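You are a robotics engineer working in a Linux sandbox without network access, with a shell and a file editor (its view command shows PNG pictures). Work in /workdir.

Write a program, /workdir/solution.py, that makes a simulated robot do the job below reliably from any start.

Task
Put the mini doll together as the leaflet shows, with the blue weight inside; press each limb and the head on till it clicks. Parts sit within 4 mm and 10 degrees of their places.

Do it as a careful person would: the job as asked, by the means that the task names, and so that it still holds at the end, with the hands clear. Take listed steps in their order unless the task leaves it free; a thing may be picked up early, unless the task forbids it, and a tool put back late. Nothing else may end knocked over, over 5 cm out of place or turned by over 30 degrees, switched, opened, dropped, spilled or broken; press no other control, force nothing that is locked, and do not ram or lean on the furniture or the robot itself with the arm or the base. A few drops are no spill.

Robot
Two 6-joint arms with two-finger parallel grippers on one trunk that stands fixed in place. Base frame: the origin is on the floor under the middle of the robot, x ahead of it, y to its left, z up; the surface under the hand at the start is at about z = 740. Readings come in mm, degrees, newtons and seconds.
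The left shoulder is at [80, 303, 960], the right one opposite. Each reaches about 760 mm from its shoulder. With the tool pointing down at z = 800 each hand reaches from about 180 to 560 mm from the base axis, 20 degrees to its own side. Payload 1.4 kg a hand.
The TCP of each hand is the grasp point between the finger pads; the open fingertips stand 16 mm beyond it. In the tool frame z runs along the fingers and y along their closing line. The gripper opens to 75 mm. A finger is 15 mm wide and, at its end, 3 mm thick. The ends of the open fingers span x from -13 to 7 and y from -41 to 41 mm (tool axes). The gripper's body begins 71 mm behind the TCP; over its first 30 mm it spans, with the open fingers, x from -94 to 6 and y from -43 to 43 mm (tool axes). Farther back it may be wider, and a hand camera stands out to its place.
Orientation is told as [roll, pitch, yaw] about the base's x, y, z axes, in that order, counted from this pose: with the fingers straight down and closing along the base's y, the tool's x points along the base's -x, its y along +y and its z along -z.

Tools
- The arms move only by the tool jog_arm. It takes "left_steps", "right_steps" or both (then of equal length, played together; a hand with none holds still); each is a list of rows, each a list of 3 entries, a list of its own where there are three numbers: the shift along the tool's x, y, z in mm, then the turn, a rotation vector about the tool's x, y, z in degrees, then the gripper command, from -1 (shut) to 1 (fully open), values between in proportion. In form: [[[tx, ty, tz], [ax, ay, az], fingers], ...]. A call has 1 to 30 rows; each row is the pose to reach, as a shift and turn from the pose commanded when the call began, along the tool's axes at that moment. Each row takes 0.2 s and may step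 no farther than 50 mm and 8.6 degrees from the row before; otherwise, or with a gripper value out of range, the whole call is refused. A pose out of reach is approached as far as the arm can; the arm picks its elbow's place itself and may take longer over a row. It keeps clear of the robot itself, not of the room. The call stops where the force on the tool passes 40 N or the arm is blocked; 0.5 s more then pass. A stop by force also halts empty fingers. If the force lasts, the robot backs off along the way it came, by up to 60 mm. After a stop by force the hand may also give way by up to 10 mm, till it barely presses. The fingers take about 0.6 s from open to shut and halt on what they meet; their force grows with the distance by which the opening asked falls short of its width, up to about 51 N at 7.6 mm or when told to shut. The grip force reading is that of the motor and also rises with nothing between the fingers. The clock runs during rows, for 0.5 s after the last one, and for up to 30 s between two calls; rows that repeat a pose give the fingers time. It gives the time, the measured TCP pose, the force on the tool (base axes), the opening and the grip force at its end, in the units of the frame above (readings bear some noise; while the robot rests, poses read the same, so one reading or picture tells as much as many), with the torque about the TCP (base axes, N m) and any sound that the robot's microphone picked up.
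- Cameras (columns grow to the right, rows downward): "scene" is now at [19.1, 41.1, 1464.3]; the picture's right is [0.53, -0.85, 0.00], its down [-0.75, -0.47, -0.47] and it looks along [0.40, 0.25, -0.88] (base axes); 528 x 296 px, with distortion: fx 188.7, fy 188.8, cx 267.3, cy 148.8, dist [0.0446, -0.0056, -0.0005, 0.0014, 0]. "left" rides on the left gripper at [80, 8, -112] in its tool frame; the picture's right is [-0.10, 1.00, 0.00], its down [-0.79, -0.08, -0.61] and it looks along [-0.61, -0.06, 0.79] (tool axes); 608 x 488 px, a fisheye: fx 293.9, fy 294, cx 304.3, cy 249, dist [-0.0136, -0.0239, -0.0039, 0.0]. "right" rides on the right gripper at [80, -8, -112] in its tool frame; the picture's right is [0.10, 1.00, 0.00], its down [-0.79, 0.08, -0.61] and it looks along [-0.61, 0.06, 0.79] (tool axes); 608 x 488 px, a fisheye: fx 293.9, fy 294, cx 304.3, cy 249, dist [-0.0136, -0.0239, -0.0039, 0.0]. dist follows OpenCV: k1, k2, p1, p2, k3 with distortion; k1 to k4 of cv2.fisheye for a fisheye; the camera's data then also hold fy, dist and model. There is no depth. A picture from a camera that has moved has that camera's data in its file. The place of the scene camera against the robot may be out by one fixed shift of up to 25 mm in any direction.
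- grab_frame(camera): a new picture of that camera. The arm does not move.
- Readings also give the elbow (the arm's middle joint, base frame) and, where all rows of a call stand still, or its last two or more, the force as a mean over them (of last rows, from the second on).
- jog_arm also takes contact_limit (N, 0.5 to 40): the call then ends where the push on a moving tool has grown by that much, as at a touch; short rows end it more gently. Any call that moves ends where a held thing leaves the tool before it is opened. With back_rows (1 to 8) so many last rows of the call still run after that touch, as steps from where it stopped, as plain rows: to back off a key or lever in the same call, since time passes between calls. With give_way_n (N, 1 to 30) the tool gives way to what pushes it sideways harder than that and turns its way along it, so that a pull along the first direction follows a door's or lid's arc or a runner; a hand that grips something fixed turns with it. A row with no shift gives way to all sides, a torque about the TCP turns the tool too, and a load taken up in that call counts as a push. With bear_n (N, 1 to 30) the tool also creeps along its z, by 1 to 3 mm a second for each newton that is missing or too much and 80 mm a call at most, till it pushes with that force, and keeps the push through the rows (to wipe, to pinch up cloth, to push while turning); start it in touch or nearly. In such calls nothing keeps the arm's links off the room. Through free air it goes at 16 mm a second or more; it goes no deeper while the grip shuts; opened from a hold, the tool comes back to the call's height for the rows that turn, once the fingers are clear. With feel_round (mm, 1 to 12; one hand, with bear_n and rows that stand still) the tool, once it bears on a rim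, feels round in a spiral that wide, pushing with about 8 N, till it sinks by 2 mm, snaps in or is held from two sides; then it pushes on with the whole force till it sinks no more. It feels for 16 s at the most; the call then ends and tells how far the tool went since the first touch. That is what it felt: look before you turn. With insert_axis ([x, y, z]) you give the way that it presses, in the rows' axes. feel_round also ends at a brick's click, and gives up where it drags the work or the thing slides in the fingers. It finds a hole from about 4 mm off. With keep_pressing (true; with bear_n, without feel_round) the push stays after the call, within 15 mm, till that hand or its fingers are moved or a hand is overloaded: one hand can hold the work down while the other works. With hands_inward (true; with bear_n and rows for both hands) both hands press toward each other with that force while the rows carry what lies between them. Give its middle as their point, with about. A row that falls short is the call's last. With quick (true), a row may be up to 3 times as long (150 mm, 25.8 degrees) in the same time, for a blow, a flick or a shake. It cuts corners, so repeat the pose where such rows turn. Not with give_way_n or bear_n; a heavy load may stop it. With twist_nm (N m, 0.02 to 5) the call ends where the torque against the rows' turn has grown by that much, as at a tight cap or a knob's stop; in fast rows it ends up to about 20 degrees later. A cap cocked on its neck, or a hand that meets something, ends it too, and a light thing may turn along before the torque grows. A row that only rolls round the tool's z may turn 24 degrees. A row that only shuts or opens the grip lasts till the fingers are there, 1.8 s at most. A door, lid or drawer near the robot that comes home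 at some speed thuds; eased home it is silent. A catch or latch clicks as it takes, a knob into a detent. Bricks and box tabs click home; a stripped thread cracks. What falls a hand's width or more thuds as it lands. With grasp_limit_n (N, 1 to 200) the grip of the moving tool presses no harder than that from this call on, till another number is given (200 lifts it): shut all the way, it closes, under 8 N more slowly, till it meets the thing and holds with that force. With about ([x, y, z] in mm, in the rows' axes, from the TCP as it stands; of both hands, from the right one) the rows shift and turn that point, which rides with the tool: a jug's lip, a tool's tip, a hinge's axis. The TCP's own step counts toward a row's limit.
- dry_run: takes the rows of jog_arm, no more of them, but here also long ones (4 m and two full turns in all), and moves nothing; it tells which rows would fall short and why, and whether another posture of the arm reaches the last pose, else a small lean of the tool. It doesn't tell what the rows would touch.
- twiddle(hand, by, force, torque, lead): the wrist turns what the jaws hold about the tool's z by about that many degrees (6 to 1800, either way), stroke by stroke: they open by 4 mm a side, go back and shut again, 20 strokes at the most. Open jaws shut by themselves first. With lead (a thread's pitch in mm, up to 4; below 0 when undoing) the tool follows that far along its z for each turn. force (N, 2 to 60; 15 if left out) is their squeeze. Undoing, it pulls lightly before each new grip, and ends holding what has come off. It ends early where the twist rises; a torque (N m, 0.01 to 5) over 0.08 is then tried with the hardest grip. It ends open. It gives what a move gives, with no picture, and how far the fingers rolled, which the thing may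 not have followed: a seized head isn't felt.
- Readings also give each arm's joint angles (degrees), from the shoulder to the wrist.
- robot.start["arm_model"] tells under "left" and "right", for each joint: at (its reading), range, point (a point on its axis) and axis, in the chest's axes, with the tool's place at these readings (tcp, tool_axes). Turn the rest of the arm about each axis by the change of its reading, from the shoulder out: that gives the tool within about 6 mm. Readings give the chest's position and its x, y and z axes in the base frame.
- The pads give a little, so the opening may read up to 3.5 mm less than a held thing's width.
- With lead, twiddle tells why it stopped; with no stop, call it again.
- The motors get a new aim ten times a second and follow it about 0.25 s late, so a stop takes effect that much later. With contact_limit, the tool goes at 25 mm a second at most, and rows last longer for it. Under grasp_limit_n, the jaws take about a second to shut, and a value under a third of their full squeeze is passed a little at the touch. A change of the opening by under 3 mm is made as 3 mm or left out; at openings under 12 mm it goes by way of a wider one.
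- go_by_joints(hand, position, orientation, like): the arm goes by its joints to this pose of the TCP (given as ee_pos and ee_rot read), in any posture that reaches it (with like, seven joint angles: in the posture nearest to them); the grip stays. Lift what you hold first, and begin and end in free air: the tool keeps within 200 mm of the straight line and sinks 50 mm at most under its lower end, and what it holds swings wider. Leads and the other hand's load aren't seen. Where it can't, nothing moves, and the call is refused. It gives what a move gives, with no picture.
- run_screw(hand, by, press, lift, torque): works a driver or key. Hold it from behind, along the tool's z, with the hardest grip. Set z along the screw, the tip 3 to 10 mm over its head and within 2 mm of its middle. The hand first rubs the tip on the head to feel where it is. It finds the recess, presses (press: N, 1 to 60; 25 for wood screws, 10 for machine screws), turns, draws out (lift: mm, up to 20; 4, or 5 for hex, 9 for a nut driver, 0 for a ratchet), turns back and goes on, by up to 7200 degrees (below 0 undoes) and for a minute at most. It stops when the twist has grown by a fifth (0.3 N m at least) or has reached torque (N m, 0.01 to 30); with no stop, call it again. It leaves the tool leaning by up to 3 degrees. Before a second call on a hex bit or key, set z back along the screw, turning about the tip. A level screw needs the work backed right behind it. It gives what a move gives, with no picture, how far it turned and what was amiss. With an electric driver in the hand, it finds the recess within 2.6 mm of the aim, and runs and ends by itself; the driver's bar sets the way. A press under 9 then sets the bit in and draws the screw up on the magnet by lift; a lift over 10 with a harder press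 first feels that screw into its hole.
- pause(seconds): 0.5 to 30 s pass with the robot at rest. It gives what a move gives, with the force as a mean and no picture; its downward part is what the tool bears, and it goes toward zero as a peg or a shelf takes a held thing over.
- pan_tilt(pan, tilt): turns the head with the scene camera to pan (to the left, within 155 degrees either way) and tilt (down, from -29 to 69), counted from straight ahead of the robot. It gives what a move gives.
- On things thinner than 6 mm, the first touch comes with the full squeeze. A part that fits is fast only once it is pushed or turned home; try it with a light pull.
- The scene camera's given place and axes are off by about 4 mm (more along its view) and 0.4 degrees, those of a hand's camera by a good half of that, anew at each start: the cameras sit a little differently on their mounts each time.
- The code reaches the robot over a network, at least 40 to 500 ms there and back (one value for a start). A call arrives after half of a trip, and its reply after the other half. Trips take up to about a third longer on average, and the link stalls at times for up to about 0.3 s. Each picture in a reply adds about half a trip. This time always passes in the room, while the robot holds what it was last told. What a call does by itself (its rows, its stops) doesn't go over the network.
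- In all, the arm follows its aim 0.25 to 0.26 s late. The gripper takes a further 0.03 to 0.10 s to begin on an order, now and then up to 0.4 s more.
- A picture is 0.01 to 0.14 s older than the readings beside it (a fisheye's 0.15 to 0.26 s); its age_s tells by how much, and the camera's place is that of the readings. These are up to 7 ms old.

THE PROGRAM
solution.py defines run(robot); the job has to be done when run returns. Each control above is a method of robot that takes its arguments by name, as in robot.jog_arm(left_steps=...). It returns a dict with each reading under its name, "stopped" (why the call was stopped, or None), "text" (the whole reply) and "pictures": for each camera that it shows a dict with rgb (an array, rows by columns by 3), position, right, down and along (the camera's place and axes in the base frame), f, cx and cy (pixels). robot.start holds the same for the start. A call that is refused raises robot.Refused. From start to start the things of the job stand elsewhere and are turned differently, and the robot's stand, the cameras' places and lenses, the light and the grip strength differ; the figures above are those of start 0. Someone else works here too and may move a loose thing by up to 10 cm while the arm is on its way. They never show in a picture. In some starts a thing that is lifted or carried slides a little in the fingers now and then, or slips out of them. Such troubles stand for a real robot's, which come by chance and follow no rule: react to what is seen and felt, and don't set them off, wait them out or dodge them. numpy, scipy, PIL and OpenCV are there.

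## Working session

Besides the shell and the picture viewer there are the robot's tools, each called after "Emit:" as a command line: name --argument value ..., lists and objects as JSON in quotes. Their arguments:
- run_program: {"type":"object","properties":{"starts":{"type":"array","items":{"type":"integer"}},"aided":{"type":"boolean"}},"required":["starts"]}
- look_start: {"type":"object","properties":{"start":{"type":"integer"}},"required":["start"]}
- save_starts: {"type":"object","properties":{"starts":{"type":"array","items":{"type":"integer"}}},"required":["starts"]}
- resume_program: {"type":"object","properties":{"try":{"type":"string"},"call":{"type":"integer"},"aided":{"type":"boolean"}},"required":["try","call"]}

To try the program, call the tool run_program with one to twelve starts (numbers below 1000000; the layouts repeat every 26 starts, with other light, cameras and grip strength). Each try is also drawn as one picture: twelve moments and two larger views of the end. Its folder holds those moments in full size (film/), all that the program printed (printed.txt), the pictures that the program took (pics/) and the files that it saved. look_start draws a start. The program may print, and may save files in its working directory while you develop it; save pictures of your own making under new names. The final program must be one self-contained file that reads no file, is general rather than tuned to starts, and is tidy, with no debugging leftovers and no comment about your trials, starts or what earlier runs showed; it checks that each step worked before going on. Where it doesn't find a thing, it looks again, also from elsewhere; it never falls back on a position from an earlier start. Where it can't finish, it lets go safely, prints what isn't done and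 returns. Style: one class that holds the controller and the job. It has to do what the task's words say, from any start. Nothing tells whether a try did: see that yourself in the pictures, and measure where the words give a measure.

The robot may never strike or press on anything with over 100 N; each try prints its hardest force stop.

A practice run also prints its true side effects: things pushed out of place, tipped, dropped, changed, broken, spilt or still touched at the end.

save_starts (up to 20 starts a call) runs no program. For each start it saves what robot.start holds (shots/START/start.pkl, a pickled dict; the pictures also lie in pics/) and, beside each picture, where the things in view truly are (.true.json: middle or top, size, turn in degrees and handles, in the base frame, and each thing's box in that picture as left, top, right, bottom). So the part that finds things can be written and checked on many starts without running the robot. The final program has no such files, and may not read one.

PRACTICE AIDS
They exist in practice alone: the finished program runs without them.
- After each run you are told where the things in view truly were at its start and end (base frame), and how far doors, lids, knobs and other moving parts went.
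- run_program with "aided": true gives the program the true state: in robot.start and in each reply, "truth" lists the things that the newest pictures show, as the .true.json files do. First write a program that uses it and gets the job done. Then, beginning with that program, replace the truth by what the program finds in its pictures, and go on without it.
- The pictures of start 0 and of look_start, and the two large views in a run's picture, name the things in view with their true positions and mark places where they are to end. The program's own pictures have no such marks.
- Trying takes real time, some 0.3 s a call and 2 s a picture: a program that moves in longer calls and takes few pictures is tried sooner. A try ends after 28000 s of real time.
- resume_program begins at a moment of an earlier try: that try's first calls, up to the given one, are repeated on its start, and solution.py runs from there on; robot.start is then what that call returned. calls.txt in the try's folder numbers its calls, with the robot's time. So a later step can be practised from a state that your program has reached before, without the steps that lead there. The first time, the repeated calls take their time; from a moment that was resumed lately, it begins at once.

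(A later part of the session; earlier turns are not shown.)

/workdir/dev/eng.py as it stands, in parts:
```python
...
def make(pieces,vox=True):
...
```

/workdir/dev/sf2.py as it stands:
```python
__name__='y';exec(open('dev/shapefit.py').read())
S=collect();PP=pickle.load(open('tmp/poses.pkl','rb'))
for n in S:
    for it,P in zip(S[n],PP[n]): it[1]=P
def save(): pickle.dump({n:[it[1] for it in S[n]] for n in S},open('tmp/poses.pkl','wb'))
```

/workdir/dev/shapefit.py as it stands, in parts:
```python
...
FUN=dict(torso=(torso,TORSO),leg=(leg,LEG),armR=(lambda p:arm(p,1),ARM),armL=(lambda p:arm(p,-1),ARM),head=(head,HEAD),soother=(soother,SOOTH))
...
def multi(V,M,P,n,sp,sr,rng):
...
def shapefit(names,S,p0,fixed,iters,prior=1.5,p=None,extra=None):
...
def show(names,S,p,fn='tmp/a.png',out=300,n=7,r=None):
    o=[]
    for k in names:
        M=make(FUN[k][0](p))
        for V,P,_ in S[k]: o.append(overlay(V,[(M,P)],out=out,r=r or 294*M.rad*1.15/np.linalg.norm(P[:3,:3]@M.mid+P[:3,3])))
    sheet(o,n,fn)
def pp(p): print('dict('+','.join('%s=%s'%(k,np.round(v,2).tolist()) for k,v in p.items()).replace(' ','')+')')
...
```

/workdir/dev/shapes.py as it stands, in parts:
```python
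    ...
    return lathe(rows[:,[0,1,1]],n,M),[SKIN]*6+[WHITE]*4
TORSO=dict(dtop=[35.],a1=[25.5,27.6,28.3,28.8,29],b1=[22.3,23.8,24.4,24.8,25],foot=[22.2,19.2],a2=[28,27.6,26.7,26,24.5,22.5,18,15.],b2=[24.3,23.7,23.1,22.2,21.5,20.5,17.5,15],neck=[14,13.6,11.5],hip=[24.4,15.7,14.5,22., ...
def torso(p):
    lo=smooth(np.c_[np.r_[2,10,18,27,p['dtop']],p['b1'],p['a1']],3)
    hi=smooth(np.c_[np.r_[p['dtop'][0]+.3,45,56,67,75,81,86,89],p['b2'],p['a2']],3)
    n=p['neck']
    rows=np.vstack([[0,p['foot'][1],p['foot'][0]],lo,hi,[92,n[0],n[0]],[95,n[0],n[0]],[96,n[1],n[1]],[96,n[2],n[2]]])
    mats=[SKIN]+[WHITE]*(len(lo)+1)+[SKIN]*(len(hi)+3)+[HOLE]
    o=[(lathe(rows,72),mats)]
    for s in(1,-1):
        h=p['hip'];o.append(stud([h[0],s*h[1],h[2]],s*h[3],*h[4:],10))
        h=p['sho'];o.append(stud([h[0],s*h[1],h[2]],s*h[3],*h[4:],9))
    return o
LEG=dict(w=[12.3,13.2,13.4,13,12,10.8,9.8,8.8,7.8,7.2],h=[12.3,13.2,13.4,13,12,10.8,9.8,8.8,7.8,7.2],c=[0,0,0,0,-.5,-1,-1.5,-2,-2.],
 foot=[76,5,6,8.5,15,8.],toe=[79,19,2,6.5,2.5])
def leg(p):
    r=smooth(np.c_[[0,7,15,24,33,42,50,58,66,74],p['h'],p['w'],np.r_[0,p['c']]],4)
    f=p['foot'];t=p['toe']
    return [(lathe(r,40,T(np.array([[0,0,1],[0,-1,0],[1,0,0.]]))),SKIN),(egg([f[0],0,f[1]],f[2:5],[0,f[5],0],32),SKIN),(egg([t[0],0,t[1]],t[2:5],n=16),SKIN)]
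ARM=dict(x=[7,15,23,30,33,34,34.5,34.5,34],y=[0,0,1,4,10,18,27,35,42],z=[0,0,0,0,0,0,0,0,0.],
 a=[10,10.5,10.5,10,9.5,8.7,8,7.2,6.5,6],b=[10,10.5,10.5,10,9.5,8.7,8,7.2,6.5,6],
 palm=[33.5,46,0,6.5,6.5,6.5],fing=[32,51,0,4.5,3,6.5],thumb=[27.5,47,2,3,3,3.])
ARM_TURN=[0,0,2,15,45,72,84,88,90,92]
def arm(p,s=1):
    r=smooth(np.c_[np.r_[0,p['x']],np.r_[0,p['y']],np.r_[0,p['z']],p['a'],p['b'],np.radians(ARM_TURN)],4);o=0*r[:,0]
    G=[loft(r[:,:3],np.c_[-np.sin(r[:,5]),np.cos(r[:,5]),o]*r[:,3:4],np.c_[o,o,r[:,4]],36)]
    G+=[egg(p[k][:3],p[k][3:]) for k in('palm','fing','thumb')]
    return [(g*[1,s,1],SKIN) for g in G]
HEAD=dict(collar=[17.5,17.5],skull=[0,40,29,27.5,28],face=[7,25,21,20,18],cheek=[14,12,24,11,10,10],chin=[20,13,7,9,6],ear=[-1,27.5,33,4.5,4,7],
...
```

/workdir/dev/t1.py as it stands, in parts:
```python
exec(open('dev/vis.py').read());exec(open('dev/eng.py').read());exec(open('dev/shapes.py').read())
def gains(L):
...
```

View /workdir/tmp/a.png

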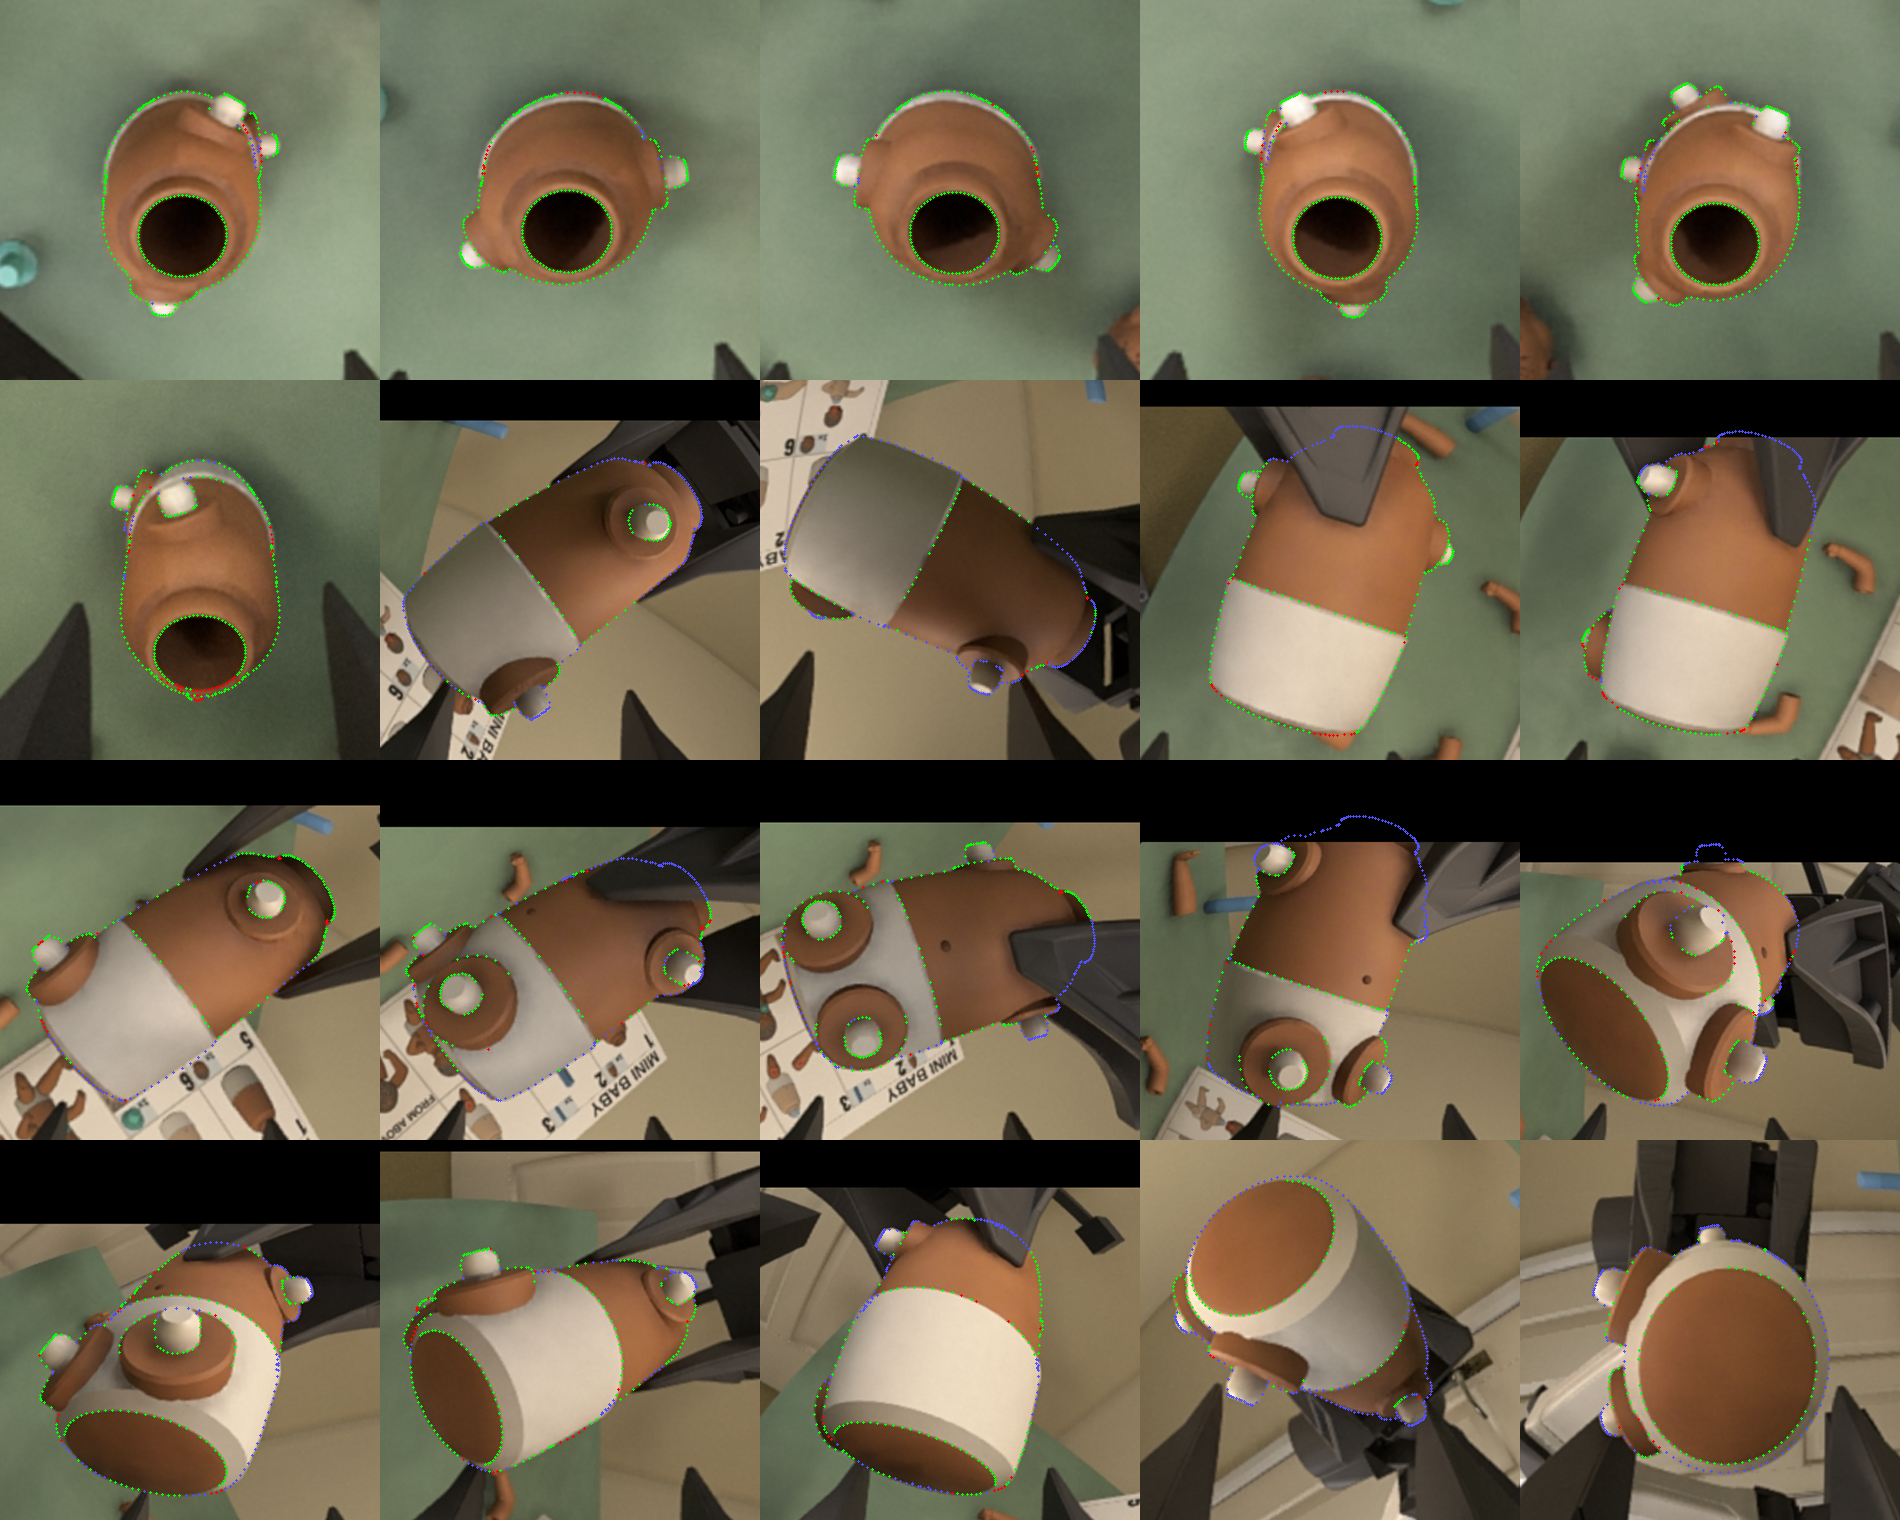

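```bash
cd /workdir; python3 - <<'E'
s=open('dev/shapes.py').read()
i=s.index("TORSO=dict(");j=s.index("def torso")
s=s[:i]+"""TORSO=dict(dtop=[35.93],a1=[26.0,28.15,28.73,29.34,29.16],b1=[22.99,24.3,24.96,25.93,25.16],foot=[22.58,19.47],a2=[28.51,28.24,27.38,26.74,25.05,23.15,18.61,16.14],b2=[24.9,24.28,23.62,22.68,22.13,21.44,18.23,16.4],neck=[13.83,12.31,11.21],hip=[24.72,15.91,14.88,22.25,12.33,4.63,7.17,2.26],sho=[2.96,28.35,68.4,76.64,10.33,4.65,7.16,2.49])
"""+s[j:]
s=s.replace("""np.r_[0,p['c']]],4)
""","""np.r_[0,p['c']]],4)
    r=np.vstack([[0,p['hole'][0],p['hole'][0],p['hole'][1]],r])
""").replace("[1,0,0.]]))),SKIN)","[1,0,0.]]))),[HOLE]+[SKIN]*len(r))").replace("foot=[76,5,6,8.5,15,8.]","hole=[4.8,0],foot=[76,5,6,8.5,15,8.]")
s=s.replace("4);o=0*r[:,0]","4);r=np.vstack([[0,0,0,p['hole'][0],p['hole'][0],0],r]);o=0*r[:,0]").replace("return [(g*[1,s,1],SKIN) for g in G]","return [(g*[1,s,1],m) for g,m in zip(G,[[HOLE]+[SKIN]*len(r),SKIN,SKIN,SKIN])]").replace(" palm="," hole=[4.8],palm=")
s=s.replace("ARM=dict(x=[7,15,23,30,33,34,34.5,34.5,34],y=[0,0,1,4,10,18,27,35,42]","ARM=dict(x=[7,14,21,28,32,34,35.5,37,38],y=[0,0,1,3,9,18,27,35,42]").replace("palm=[33.5,46,0,6.5,6.5,6.5],fing=[32,51,0,4.5,3,6.5],thumb=[27.5,47,2,3,3,3.]","palm=[38,46,0,6.5,6.5,6.5],fing=[37,51,0,4.5,3,6.5],thumb=[32,47,2,3,3,3.]").replace("ARM_TURN=[0,0,2,15,45,72,84,88,90,92]","ARM_TURN=[0,0,2,12,40,68,78,80,80,80]")
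open('dev/shapes.py','w').write(s)
E
python3 -c "
exec(open('dev/sf2.py').read())
ex=lambda p:np.array([(make(leg(p),False).p[:,0].max()-82)/.1,(p['w'][0]-p['h'][0])/.1,p['hole'][1]/.1])
p=shapefit(['leg'],S,LEG,{},[10,8,8,6,6,4,4,3,3,3,2,2],prior=3,extra=ex);pp(p);show(['leg'],S,p,out=240,n=8);save()
M=make(leg(p));print(M.p.min(0),M.p.max(0))
rng=np.random.default_rng(1)
p=shapefit(['armL','armR'],S,ARM,{('x',0),('x',1),('x',2),('y',5),('y',6),('y',7)},[12,10,8,8],prior=3)
for n in ['armL','armR']:
    M=make(FUN[n][0](p))
    for it in S[n]: it[1]=multi(it[0],M,it[1],12,5,8,rng)
p=shapefit(['armL','armR'],S,ARM,{('x',0),('x',1),('x',2),('y',5),('y',6),('y',7)},[8,6,6,4,4,3,3,3,2,2],prior=3,p=p);pp(p);show(['armL','armR'],S,p,'tmp/b.png',out=270,n=7);save()
M=make(arm(p));print(M.p.min(0),M.p.max(0))
"
```

```text
10 38 med 0.615 step 2.97
8 37 med 0.405 step 1.77
8 37 med 0.317 step 1.19
6 37 med 0.253 step 0.8
6 37 med 0.238 step 1.61
4 37 med 0.228 step 0.34
4 37 med 0.217 step 0.22
3 37 med 0.211 step 0.19
3 37 med 0.209 step 0.14
3 37 med 0.208 step 0.12
2 37 med 0.203 step 0.12
2 37 med 0.197 step 0.03
dict(w=[13.87,14.09,14.16,13.84,12.54,11.27,10.77,9.42,8.11,7.18],h=[13.84,14.07,14.1,13.93,12.46,11.52,10.74,9.49,8.16,7.21],c=[-0.02,-0.09,-0.12,-0.86,-1.98,-3.05,-3.95,-4.98,-5.87],hole=[4.9,-0.04],foot=[75.52,3.37,6.38,8.81,17.17,1.37],toe=[76.42,16.11,3.03,8.58,4.61])
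[  0.   -14.19 -14.22] [81.9  14.19 20.68]
12 31 med 0.774 step 1.99
10 33 med 0.441 step 0.9
8 33 med 0.358 step 0.6
8 33 med 0.329 step 0.48
8 33 med 0.314 step 0.63
6 33 med 0.308 step 0.24
6 33 med 0.28 step 0.18
4 33 med 0.273 step 0.72
4 33 med 0.264 step 0.19
3 33 med 0.258 step 0.46
3 33 med 0.253 step 0.21
3 33 med 0.248 step 0.18
2 33 med 0.234 step 0.52
2 33 med 0.231 step 0.28
dict(x=[7.0,14.0,21.0,28.21,28.61,31.68,34.17,35.23,35.13],y=[0.03,-0.09,0.65,2.91,5.95,18.0,27.0,35.0,40.09],z=[0.0,0.04,0.07,0.11,0.23,0.57,0.83,1.25,1.39],a=[10.29,10.37,10.6,10.16,9.78,9.5,8.14,7.21,6.71,6.81],b=[10.32,10.45,10.5,10.11,9.6,9.35,7.97,6.92,6.44,7.77],hole=[4.65],palm=[35.18,40.56,1.34,6.79,8.68,7.62],fing=[34.93,46.52,1.62,5.04,2.2,8.74],thumb=[30.04,43.24,2.04,3.64,2.48,5.03])
[  0.   -10.69 -10.49] [41.88 49.13 10.55]
```

View /workdir/tmp/a.png

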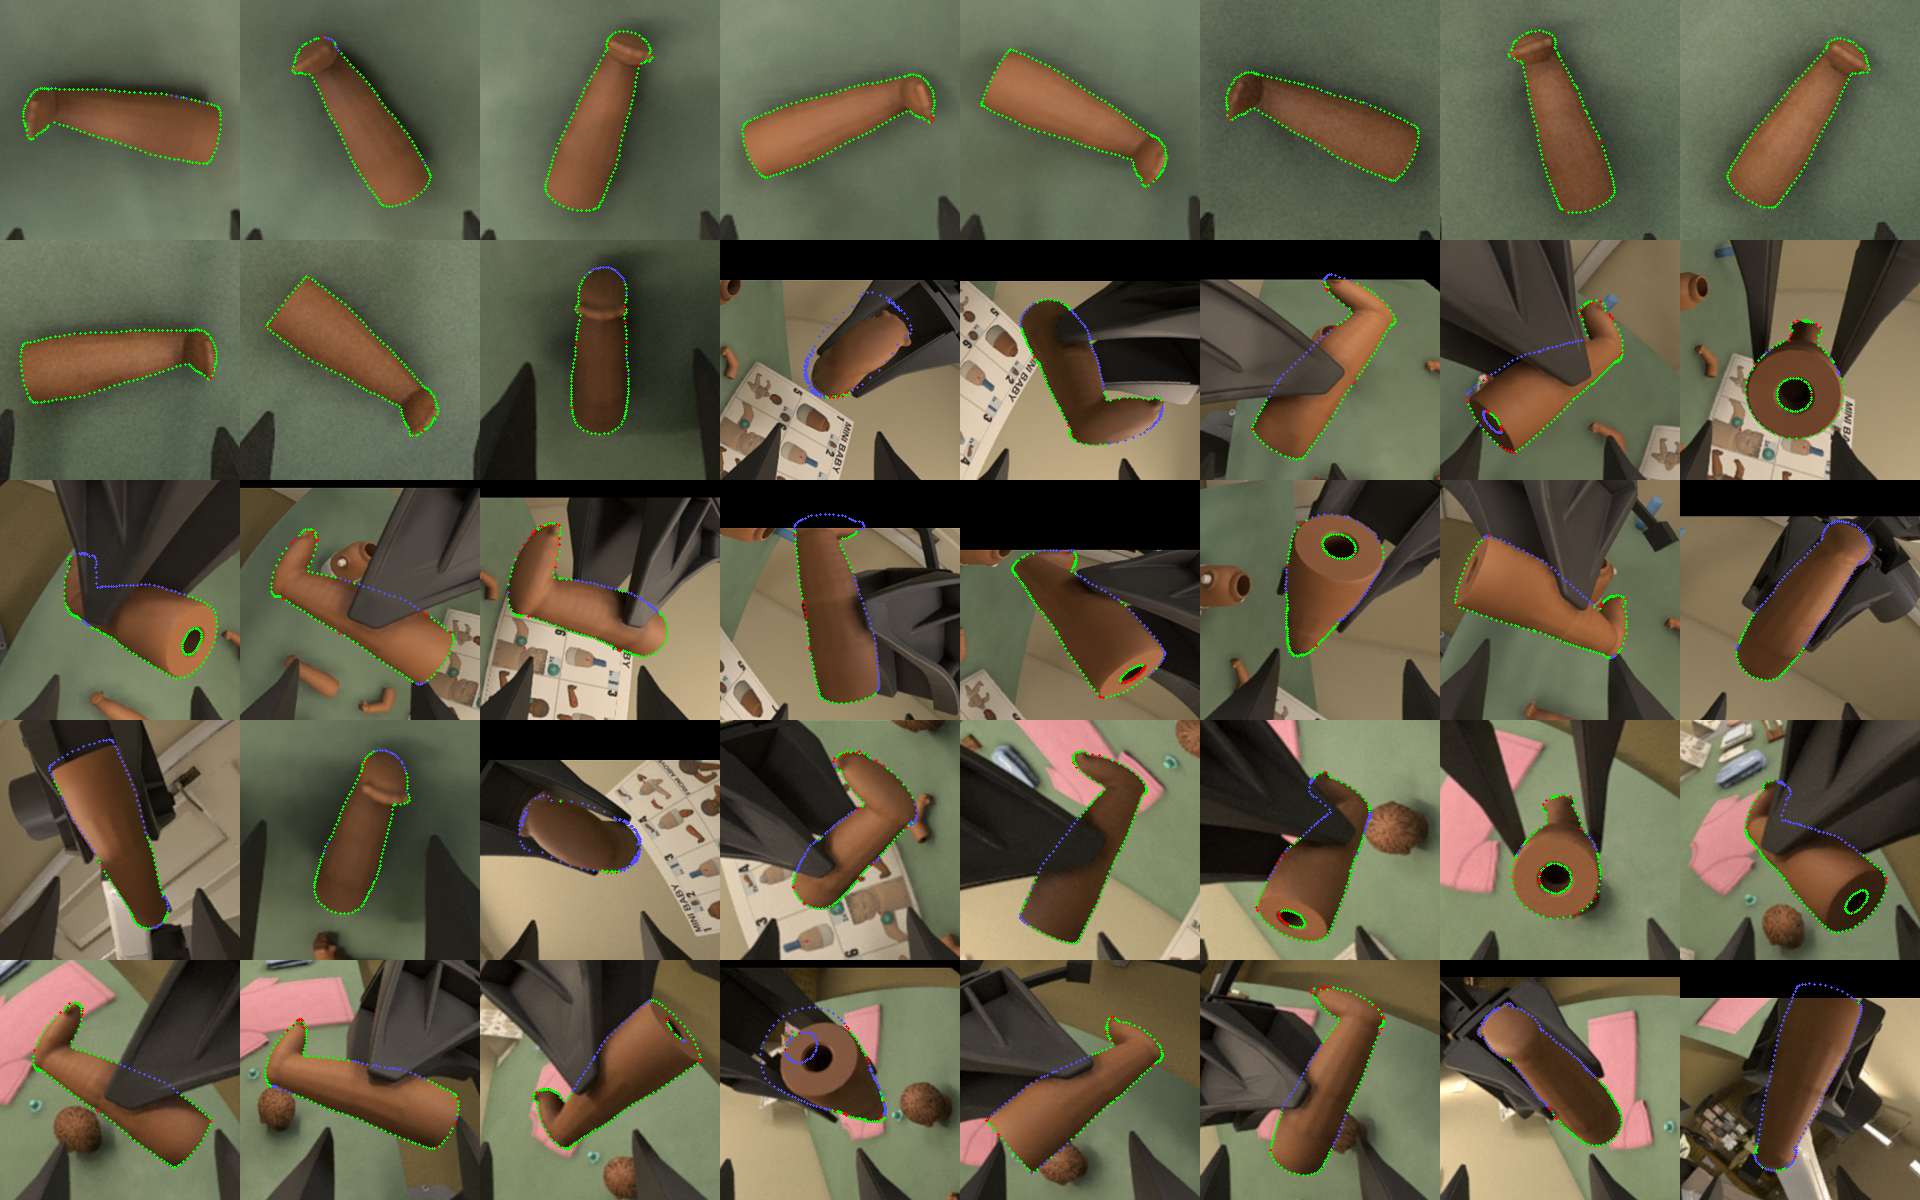

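View /workdir/tmp/b.png

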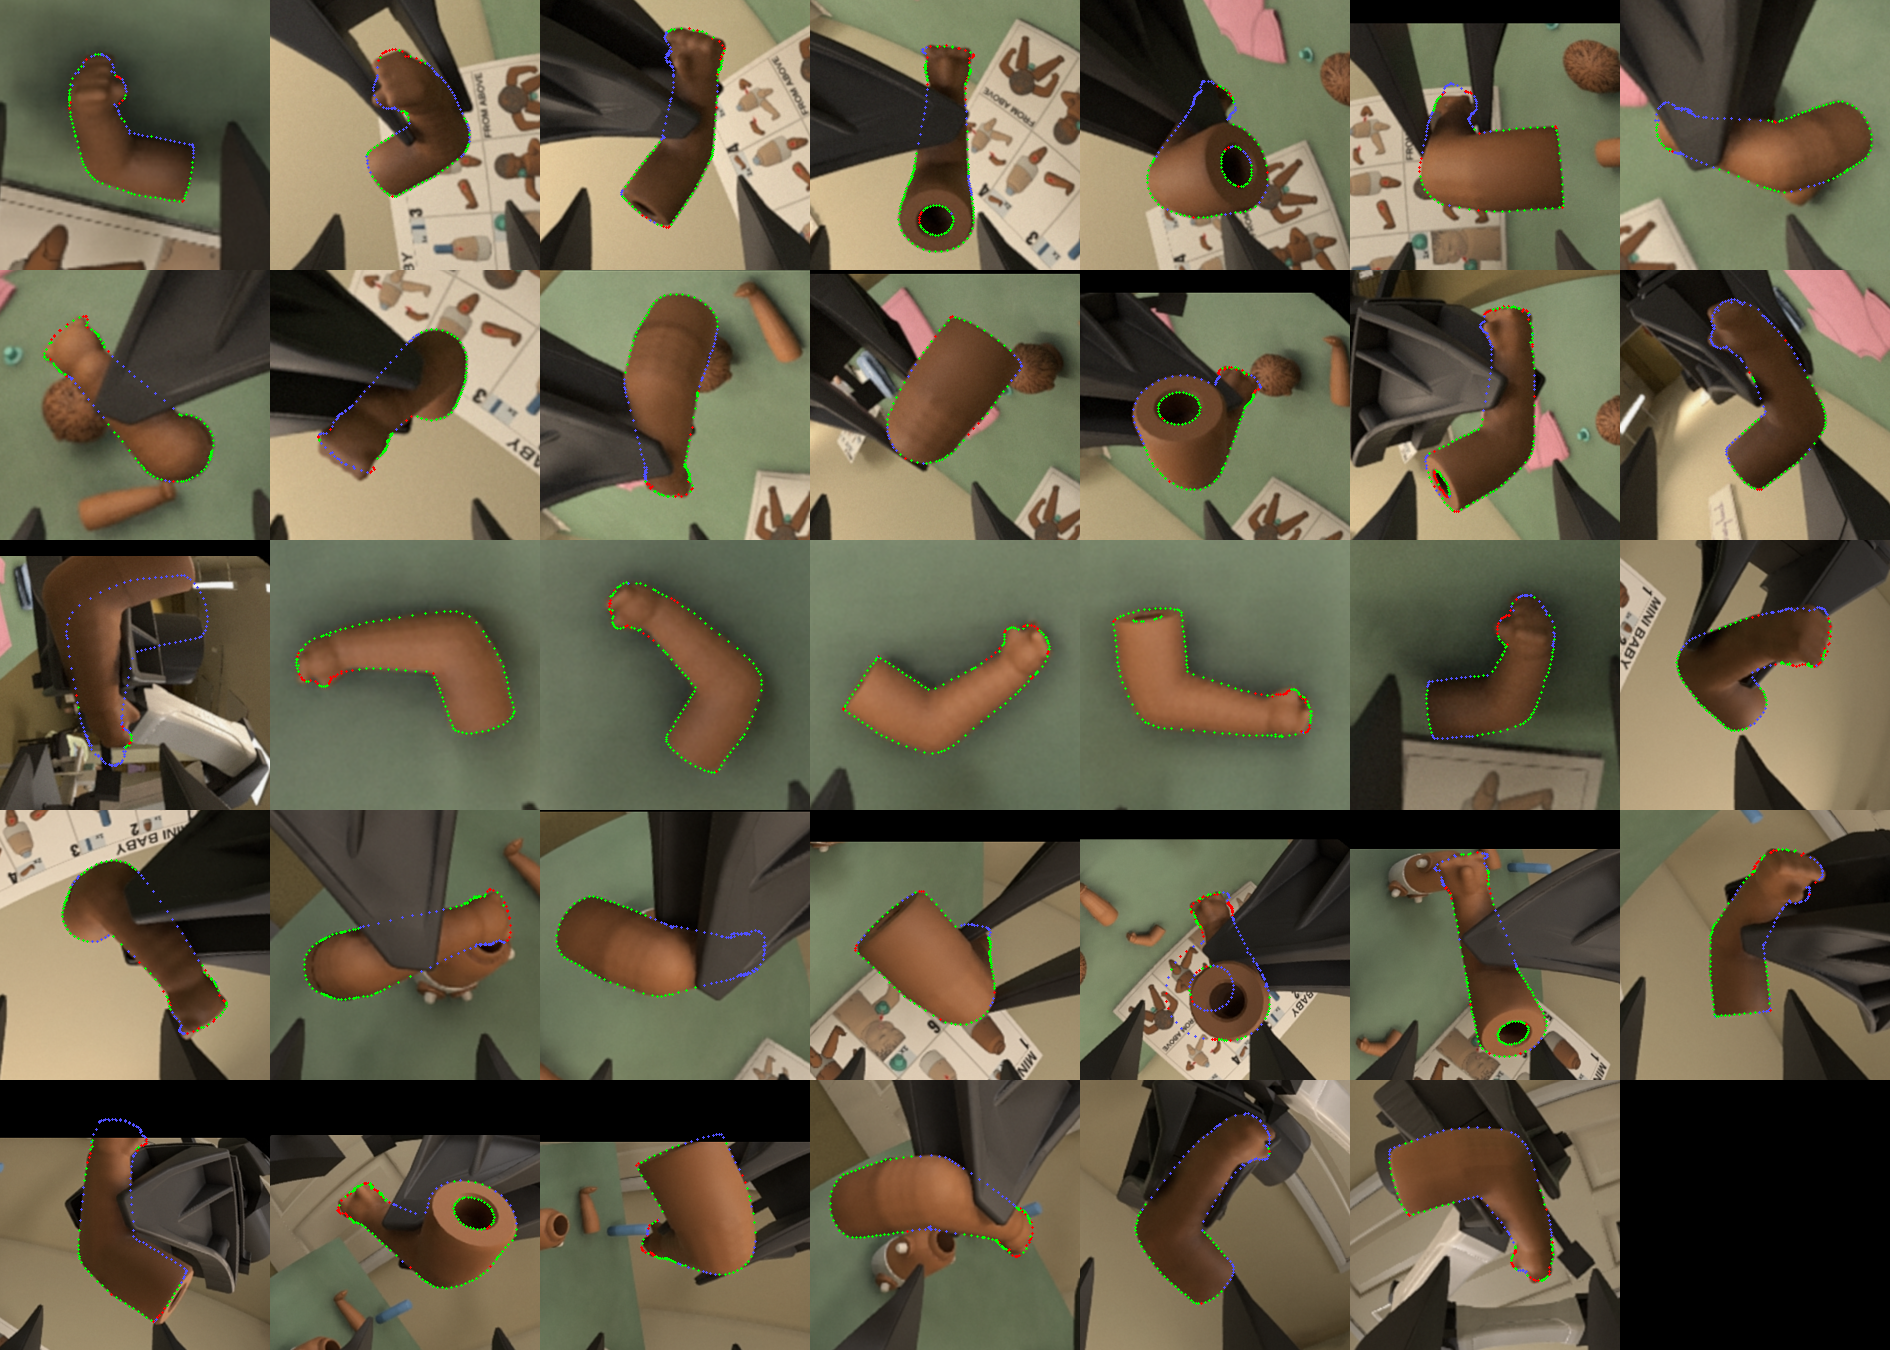

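```bash
cd /workdir; ls; ls dev runs; cat dev/base.py
```

```text
dev
pics
runs
shots
solution.py
start0
tmp
dev:
base.py
e1.py
e2.py
e3.py
e4.py
e5.py
eng.py
sf2.py
shapefit.py
shapes.py
t1.py
vis.py

runs:
002_start1
004_start3
005_start0
006_start16
006_start2
007_start16
import pickle, json, time
import numpy as np, cv2
from scipy.spatial.transform import Rotation as Rot
np.set_printoptions(precision=2,suppress=True,linewidth=170)
R0=np.diag([-1.,1.,-1.])
SIDE={'left':1,'right':-1}
LO=np.array([-148,-88,2,-88,2,-118.]);HI=np.array([173,118,175,88,178,118.])
def rx(a): return Rot.from_rotvec([np.radians(a),0,0]).as_matrix()
def ry(a): return Rot.from_rotvec([0,np.radians(a),0]).as_matrix()
def rz(a): return Rot.from_rotvec([0,0,np.radians(a)]).as_matrix()
def rv(v): return Rot.from_rotvec(np.radians(v)).as_matrix()
def vr(R): return np.degrees(Rot.from_matrix(R).as_rotvec())
def unit(v): v=np.asarray(v,float); return v/np.linalg.norm(v)
def T(R=None,p=None):
    M=np.eye(4)
    if R is not None: M[:3,:3]=R
    if p is not None: M[:3,3]=p
    return M
def inv(M): return T(M[:3,:3].T,-M[:3,:3].T@M[:3,3])
def rpy(r): return Rot.from_euler('xyz',r,degrees=True).as_matrix()@R0
def torpy(R): return Rot.from_matrix(R@R0).as_euler('xyz',degrees=True)
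def fk(h,q,pts=False):
    s=SIDE[h]
    R=rz(-s*q[0]);p=np.array([60,300*s,960.])+R@[20,0,0];P=[p]
    R=R@ry(q[1]);p=p+R@[0,0,264];P.append(p)
    R=R@ry(q[2]-90);p=p+R@[245,0,60];P.append(p)
    R=R@ry(q[3]-90);p=p+R@[0,0,-74];P.append(p)
    R=R@rx(s*(q[4]-90))@rz(s*q[5])@R0
    M=T(R,p+R@[44,0,166.3])
    return (M,P) if pts else M
def ik(h,M):
    s=SIDE[h];R=M[:3,:3]
    W=M[:3,3]-R@[44,0,166.3]-[60,300*s,960]
    a=np.degrees(np.arctan2(W[1],W[0]))
    p,b,c=Rot.from_matrix(rz(-a)@R@R0).as_euler('YXZ',degrees=True)
    w=rz(-a)@W+ry(p)@[0,0,74]-[20,0,0]
    d=np.hypot(w[0],w[2]);L1=264;L2=np.hypot(245,60)
    ce=(d*d-L1*L1-L2*L2)/(2*L1*L2)
    if abs(ce)>1: return None
    e=np.arccos(ce)
    q2=np.degrees(np.arctan2(w[0],w[2])-np.arctan2(L2*np.sin(e),L1+L2*ce))
    q3=np.degrees(e+np.arctan2(60,245))
    q4=(p-q2-q3+180+180)%360-180
    return np.array([-s*a,q2,q3,q4,90+s*b,s*c])
def margin(h,M):
    q=ik(h,M)
    if q is None: return -99
    return min((q-LO).min(),(HI-q).min(),q[2]-20)
def frame(z,x):
    z=unit(z);x=np.asarray(x,float);x=unit(x-z*(x@z));return np.column_stack([x,np.cross(z,x),z])
class Dev:
    def __init__(s,robot):
        s.r=robot;s.last=robot.start;s.cmd={h:s.pose(h) for h in SIDE};s.grip={h:1. for h in SIDE};s.log=[];s.n=0
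    def pose(s,h): return T(rpy(s.last[h+'_ee_rot']),s.last[h+'_ee_pos'])
    def take(s,rep):
        s.last={**s.last,**rep};return rep
    def move(s,h,M,grip=None,step=40,turn=7,hold=1,**kw):
        A=s.cmd[h];D=inv(A)@M;v=vr(D[:3,:3])
        n=int(max(1,np.ceil(np.linalg.norm(D[:3,3])/step),np.ceil(np.linalg.norm(v)/turn)))
        if grip is not None: s.grip[h]=grip
        P=[A@T(rv(v*k/n),D[:3,3]*k/n) for k in range(1,n+1)]+[M]*hold
        while P:
            c,P=P[:30],P[30:];rows=[]
            for X in c:
                D=inv(s.cmd[h])@X;rows.append([D[:3,3].tolist(),vr(D[:3,:3]).tolist(),float(s.grip[h])])
            rep=s.take(s.r.jog_arm(**{h+'_steps':rows},**kw));s.cmd[h]=c[-1]
            if rep['stopped']:
                print('STOPPED',rep['stopped']);s.cmd[h]=s.pose(h);break
        return rep
    def shot(s,cam,tag=''):
        rep=s.r.grab_frame(camera=cam);s.take(rep)
        s.log.append(dict(tag=tag,cam=cam,pic=rep['pictures'][cam],truth=rep.get('truth'),read={k:v for k,v in s.last.items() if k not in('pictures','truth','arm_model')},cmd=dict(s.cmd)))
        return rep['pictures'][cam]
    def save(s): pickle.dump(s.log,open('log.pkl','wb'))
def tool(p,pitch,yaw,roll=0): return T(rz(yaw)@ry(-pitch)@rz(roll)@R0,p)
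def jmove(d,h,M,grip=None,hold=1):
    """joint-space interpolated move"""
    a=ik(h,d.cmd[h]);b=ik(h,M)
    if grip is not None: d.grip[h]=grip
    n=1
    while True:
        P=[d.cmd[h]]+[fk(h,a+(b-a)*k/n) for k in range(1,n+1)]
        if all(np.linalg.norm(B[:3,3]-A[:3,3])<40 and np.linalg.norm(vr(A[:3,:3].T@B[:3,:3]))<8 for A,B in zip(P,P[1:])): break
        n+=1
    P=P[1:]+[M]*hold
    while P:
        c,P=P[:30],P[30:];rows=[]
        for X in c:
            D=inv(d.cmd[h])@X;rows.append([D[:3,3].tolist(),vr(D[:3,:3]).tolist(),float(d.grip[h])])
        rep=d.take(d.r.jog_arm(**{h+'_steps':rows}));d.cmd[h]=c[-1]
        if rep['stopped']: print('STOPPED',rep['stopped']);d.cmd[h]=d.pose(h);break
    return rep
def hand_spheres():
    S=[]
    for s in (-1,1):
        S+=[(-3,s*39,10,8),(-5,s*42,-10,12),(-15,s*45,-30,18),(-5,s*47,-55,16),(-35,s*47,-55,20),(-65,s*47,-62,18)]
    S+=[(x,y,-86,22) for x in(-10,-45,-80) for y in(-40,0,40)]
    S+=[(-44,0,-120,36),(-44,0,-160,42),(80,0,-112,24),(92,0,-126,22),(50,0,-115,15),(20,0,-110,15)]
    return np.array(S,float)
HS=hand_spheres()
def arm_spheres(h,q,extra=None):
    M,P=fk(h,q,True);S=HS if extra is None else np.vstack([HS,extra])
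    o=[np.c_[S[:,:3]@M[:3,:3].T+M[:3,3],S[:,3]]]
    for a,b,r,n in((P[1],P[2],45,6),(P[2],P[3],45,3)):
        o.append(np.c_[np.linspace(a,b,n),np.full(n,r)])
    return np.vstack(o)
def gap(A,B): return (np.linalg.norm(A[:,None,:3]-B[None,:,:3],axis=2)-A[:,None,3]-B[None,:,3]).min()
```

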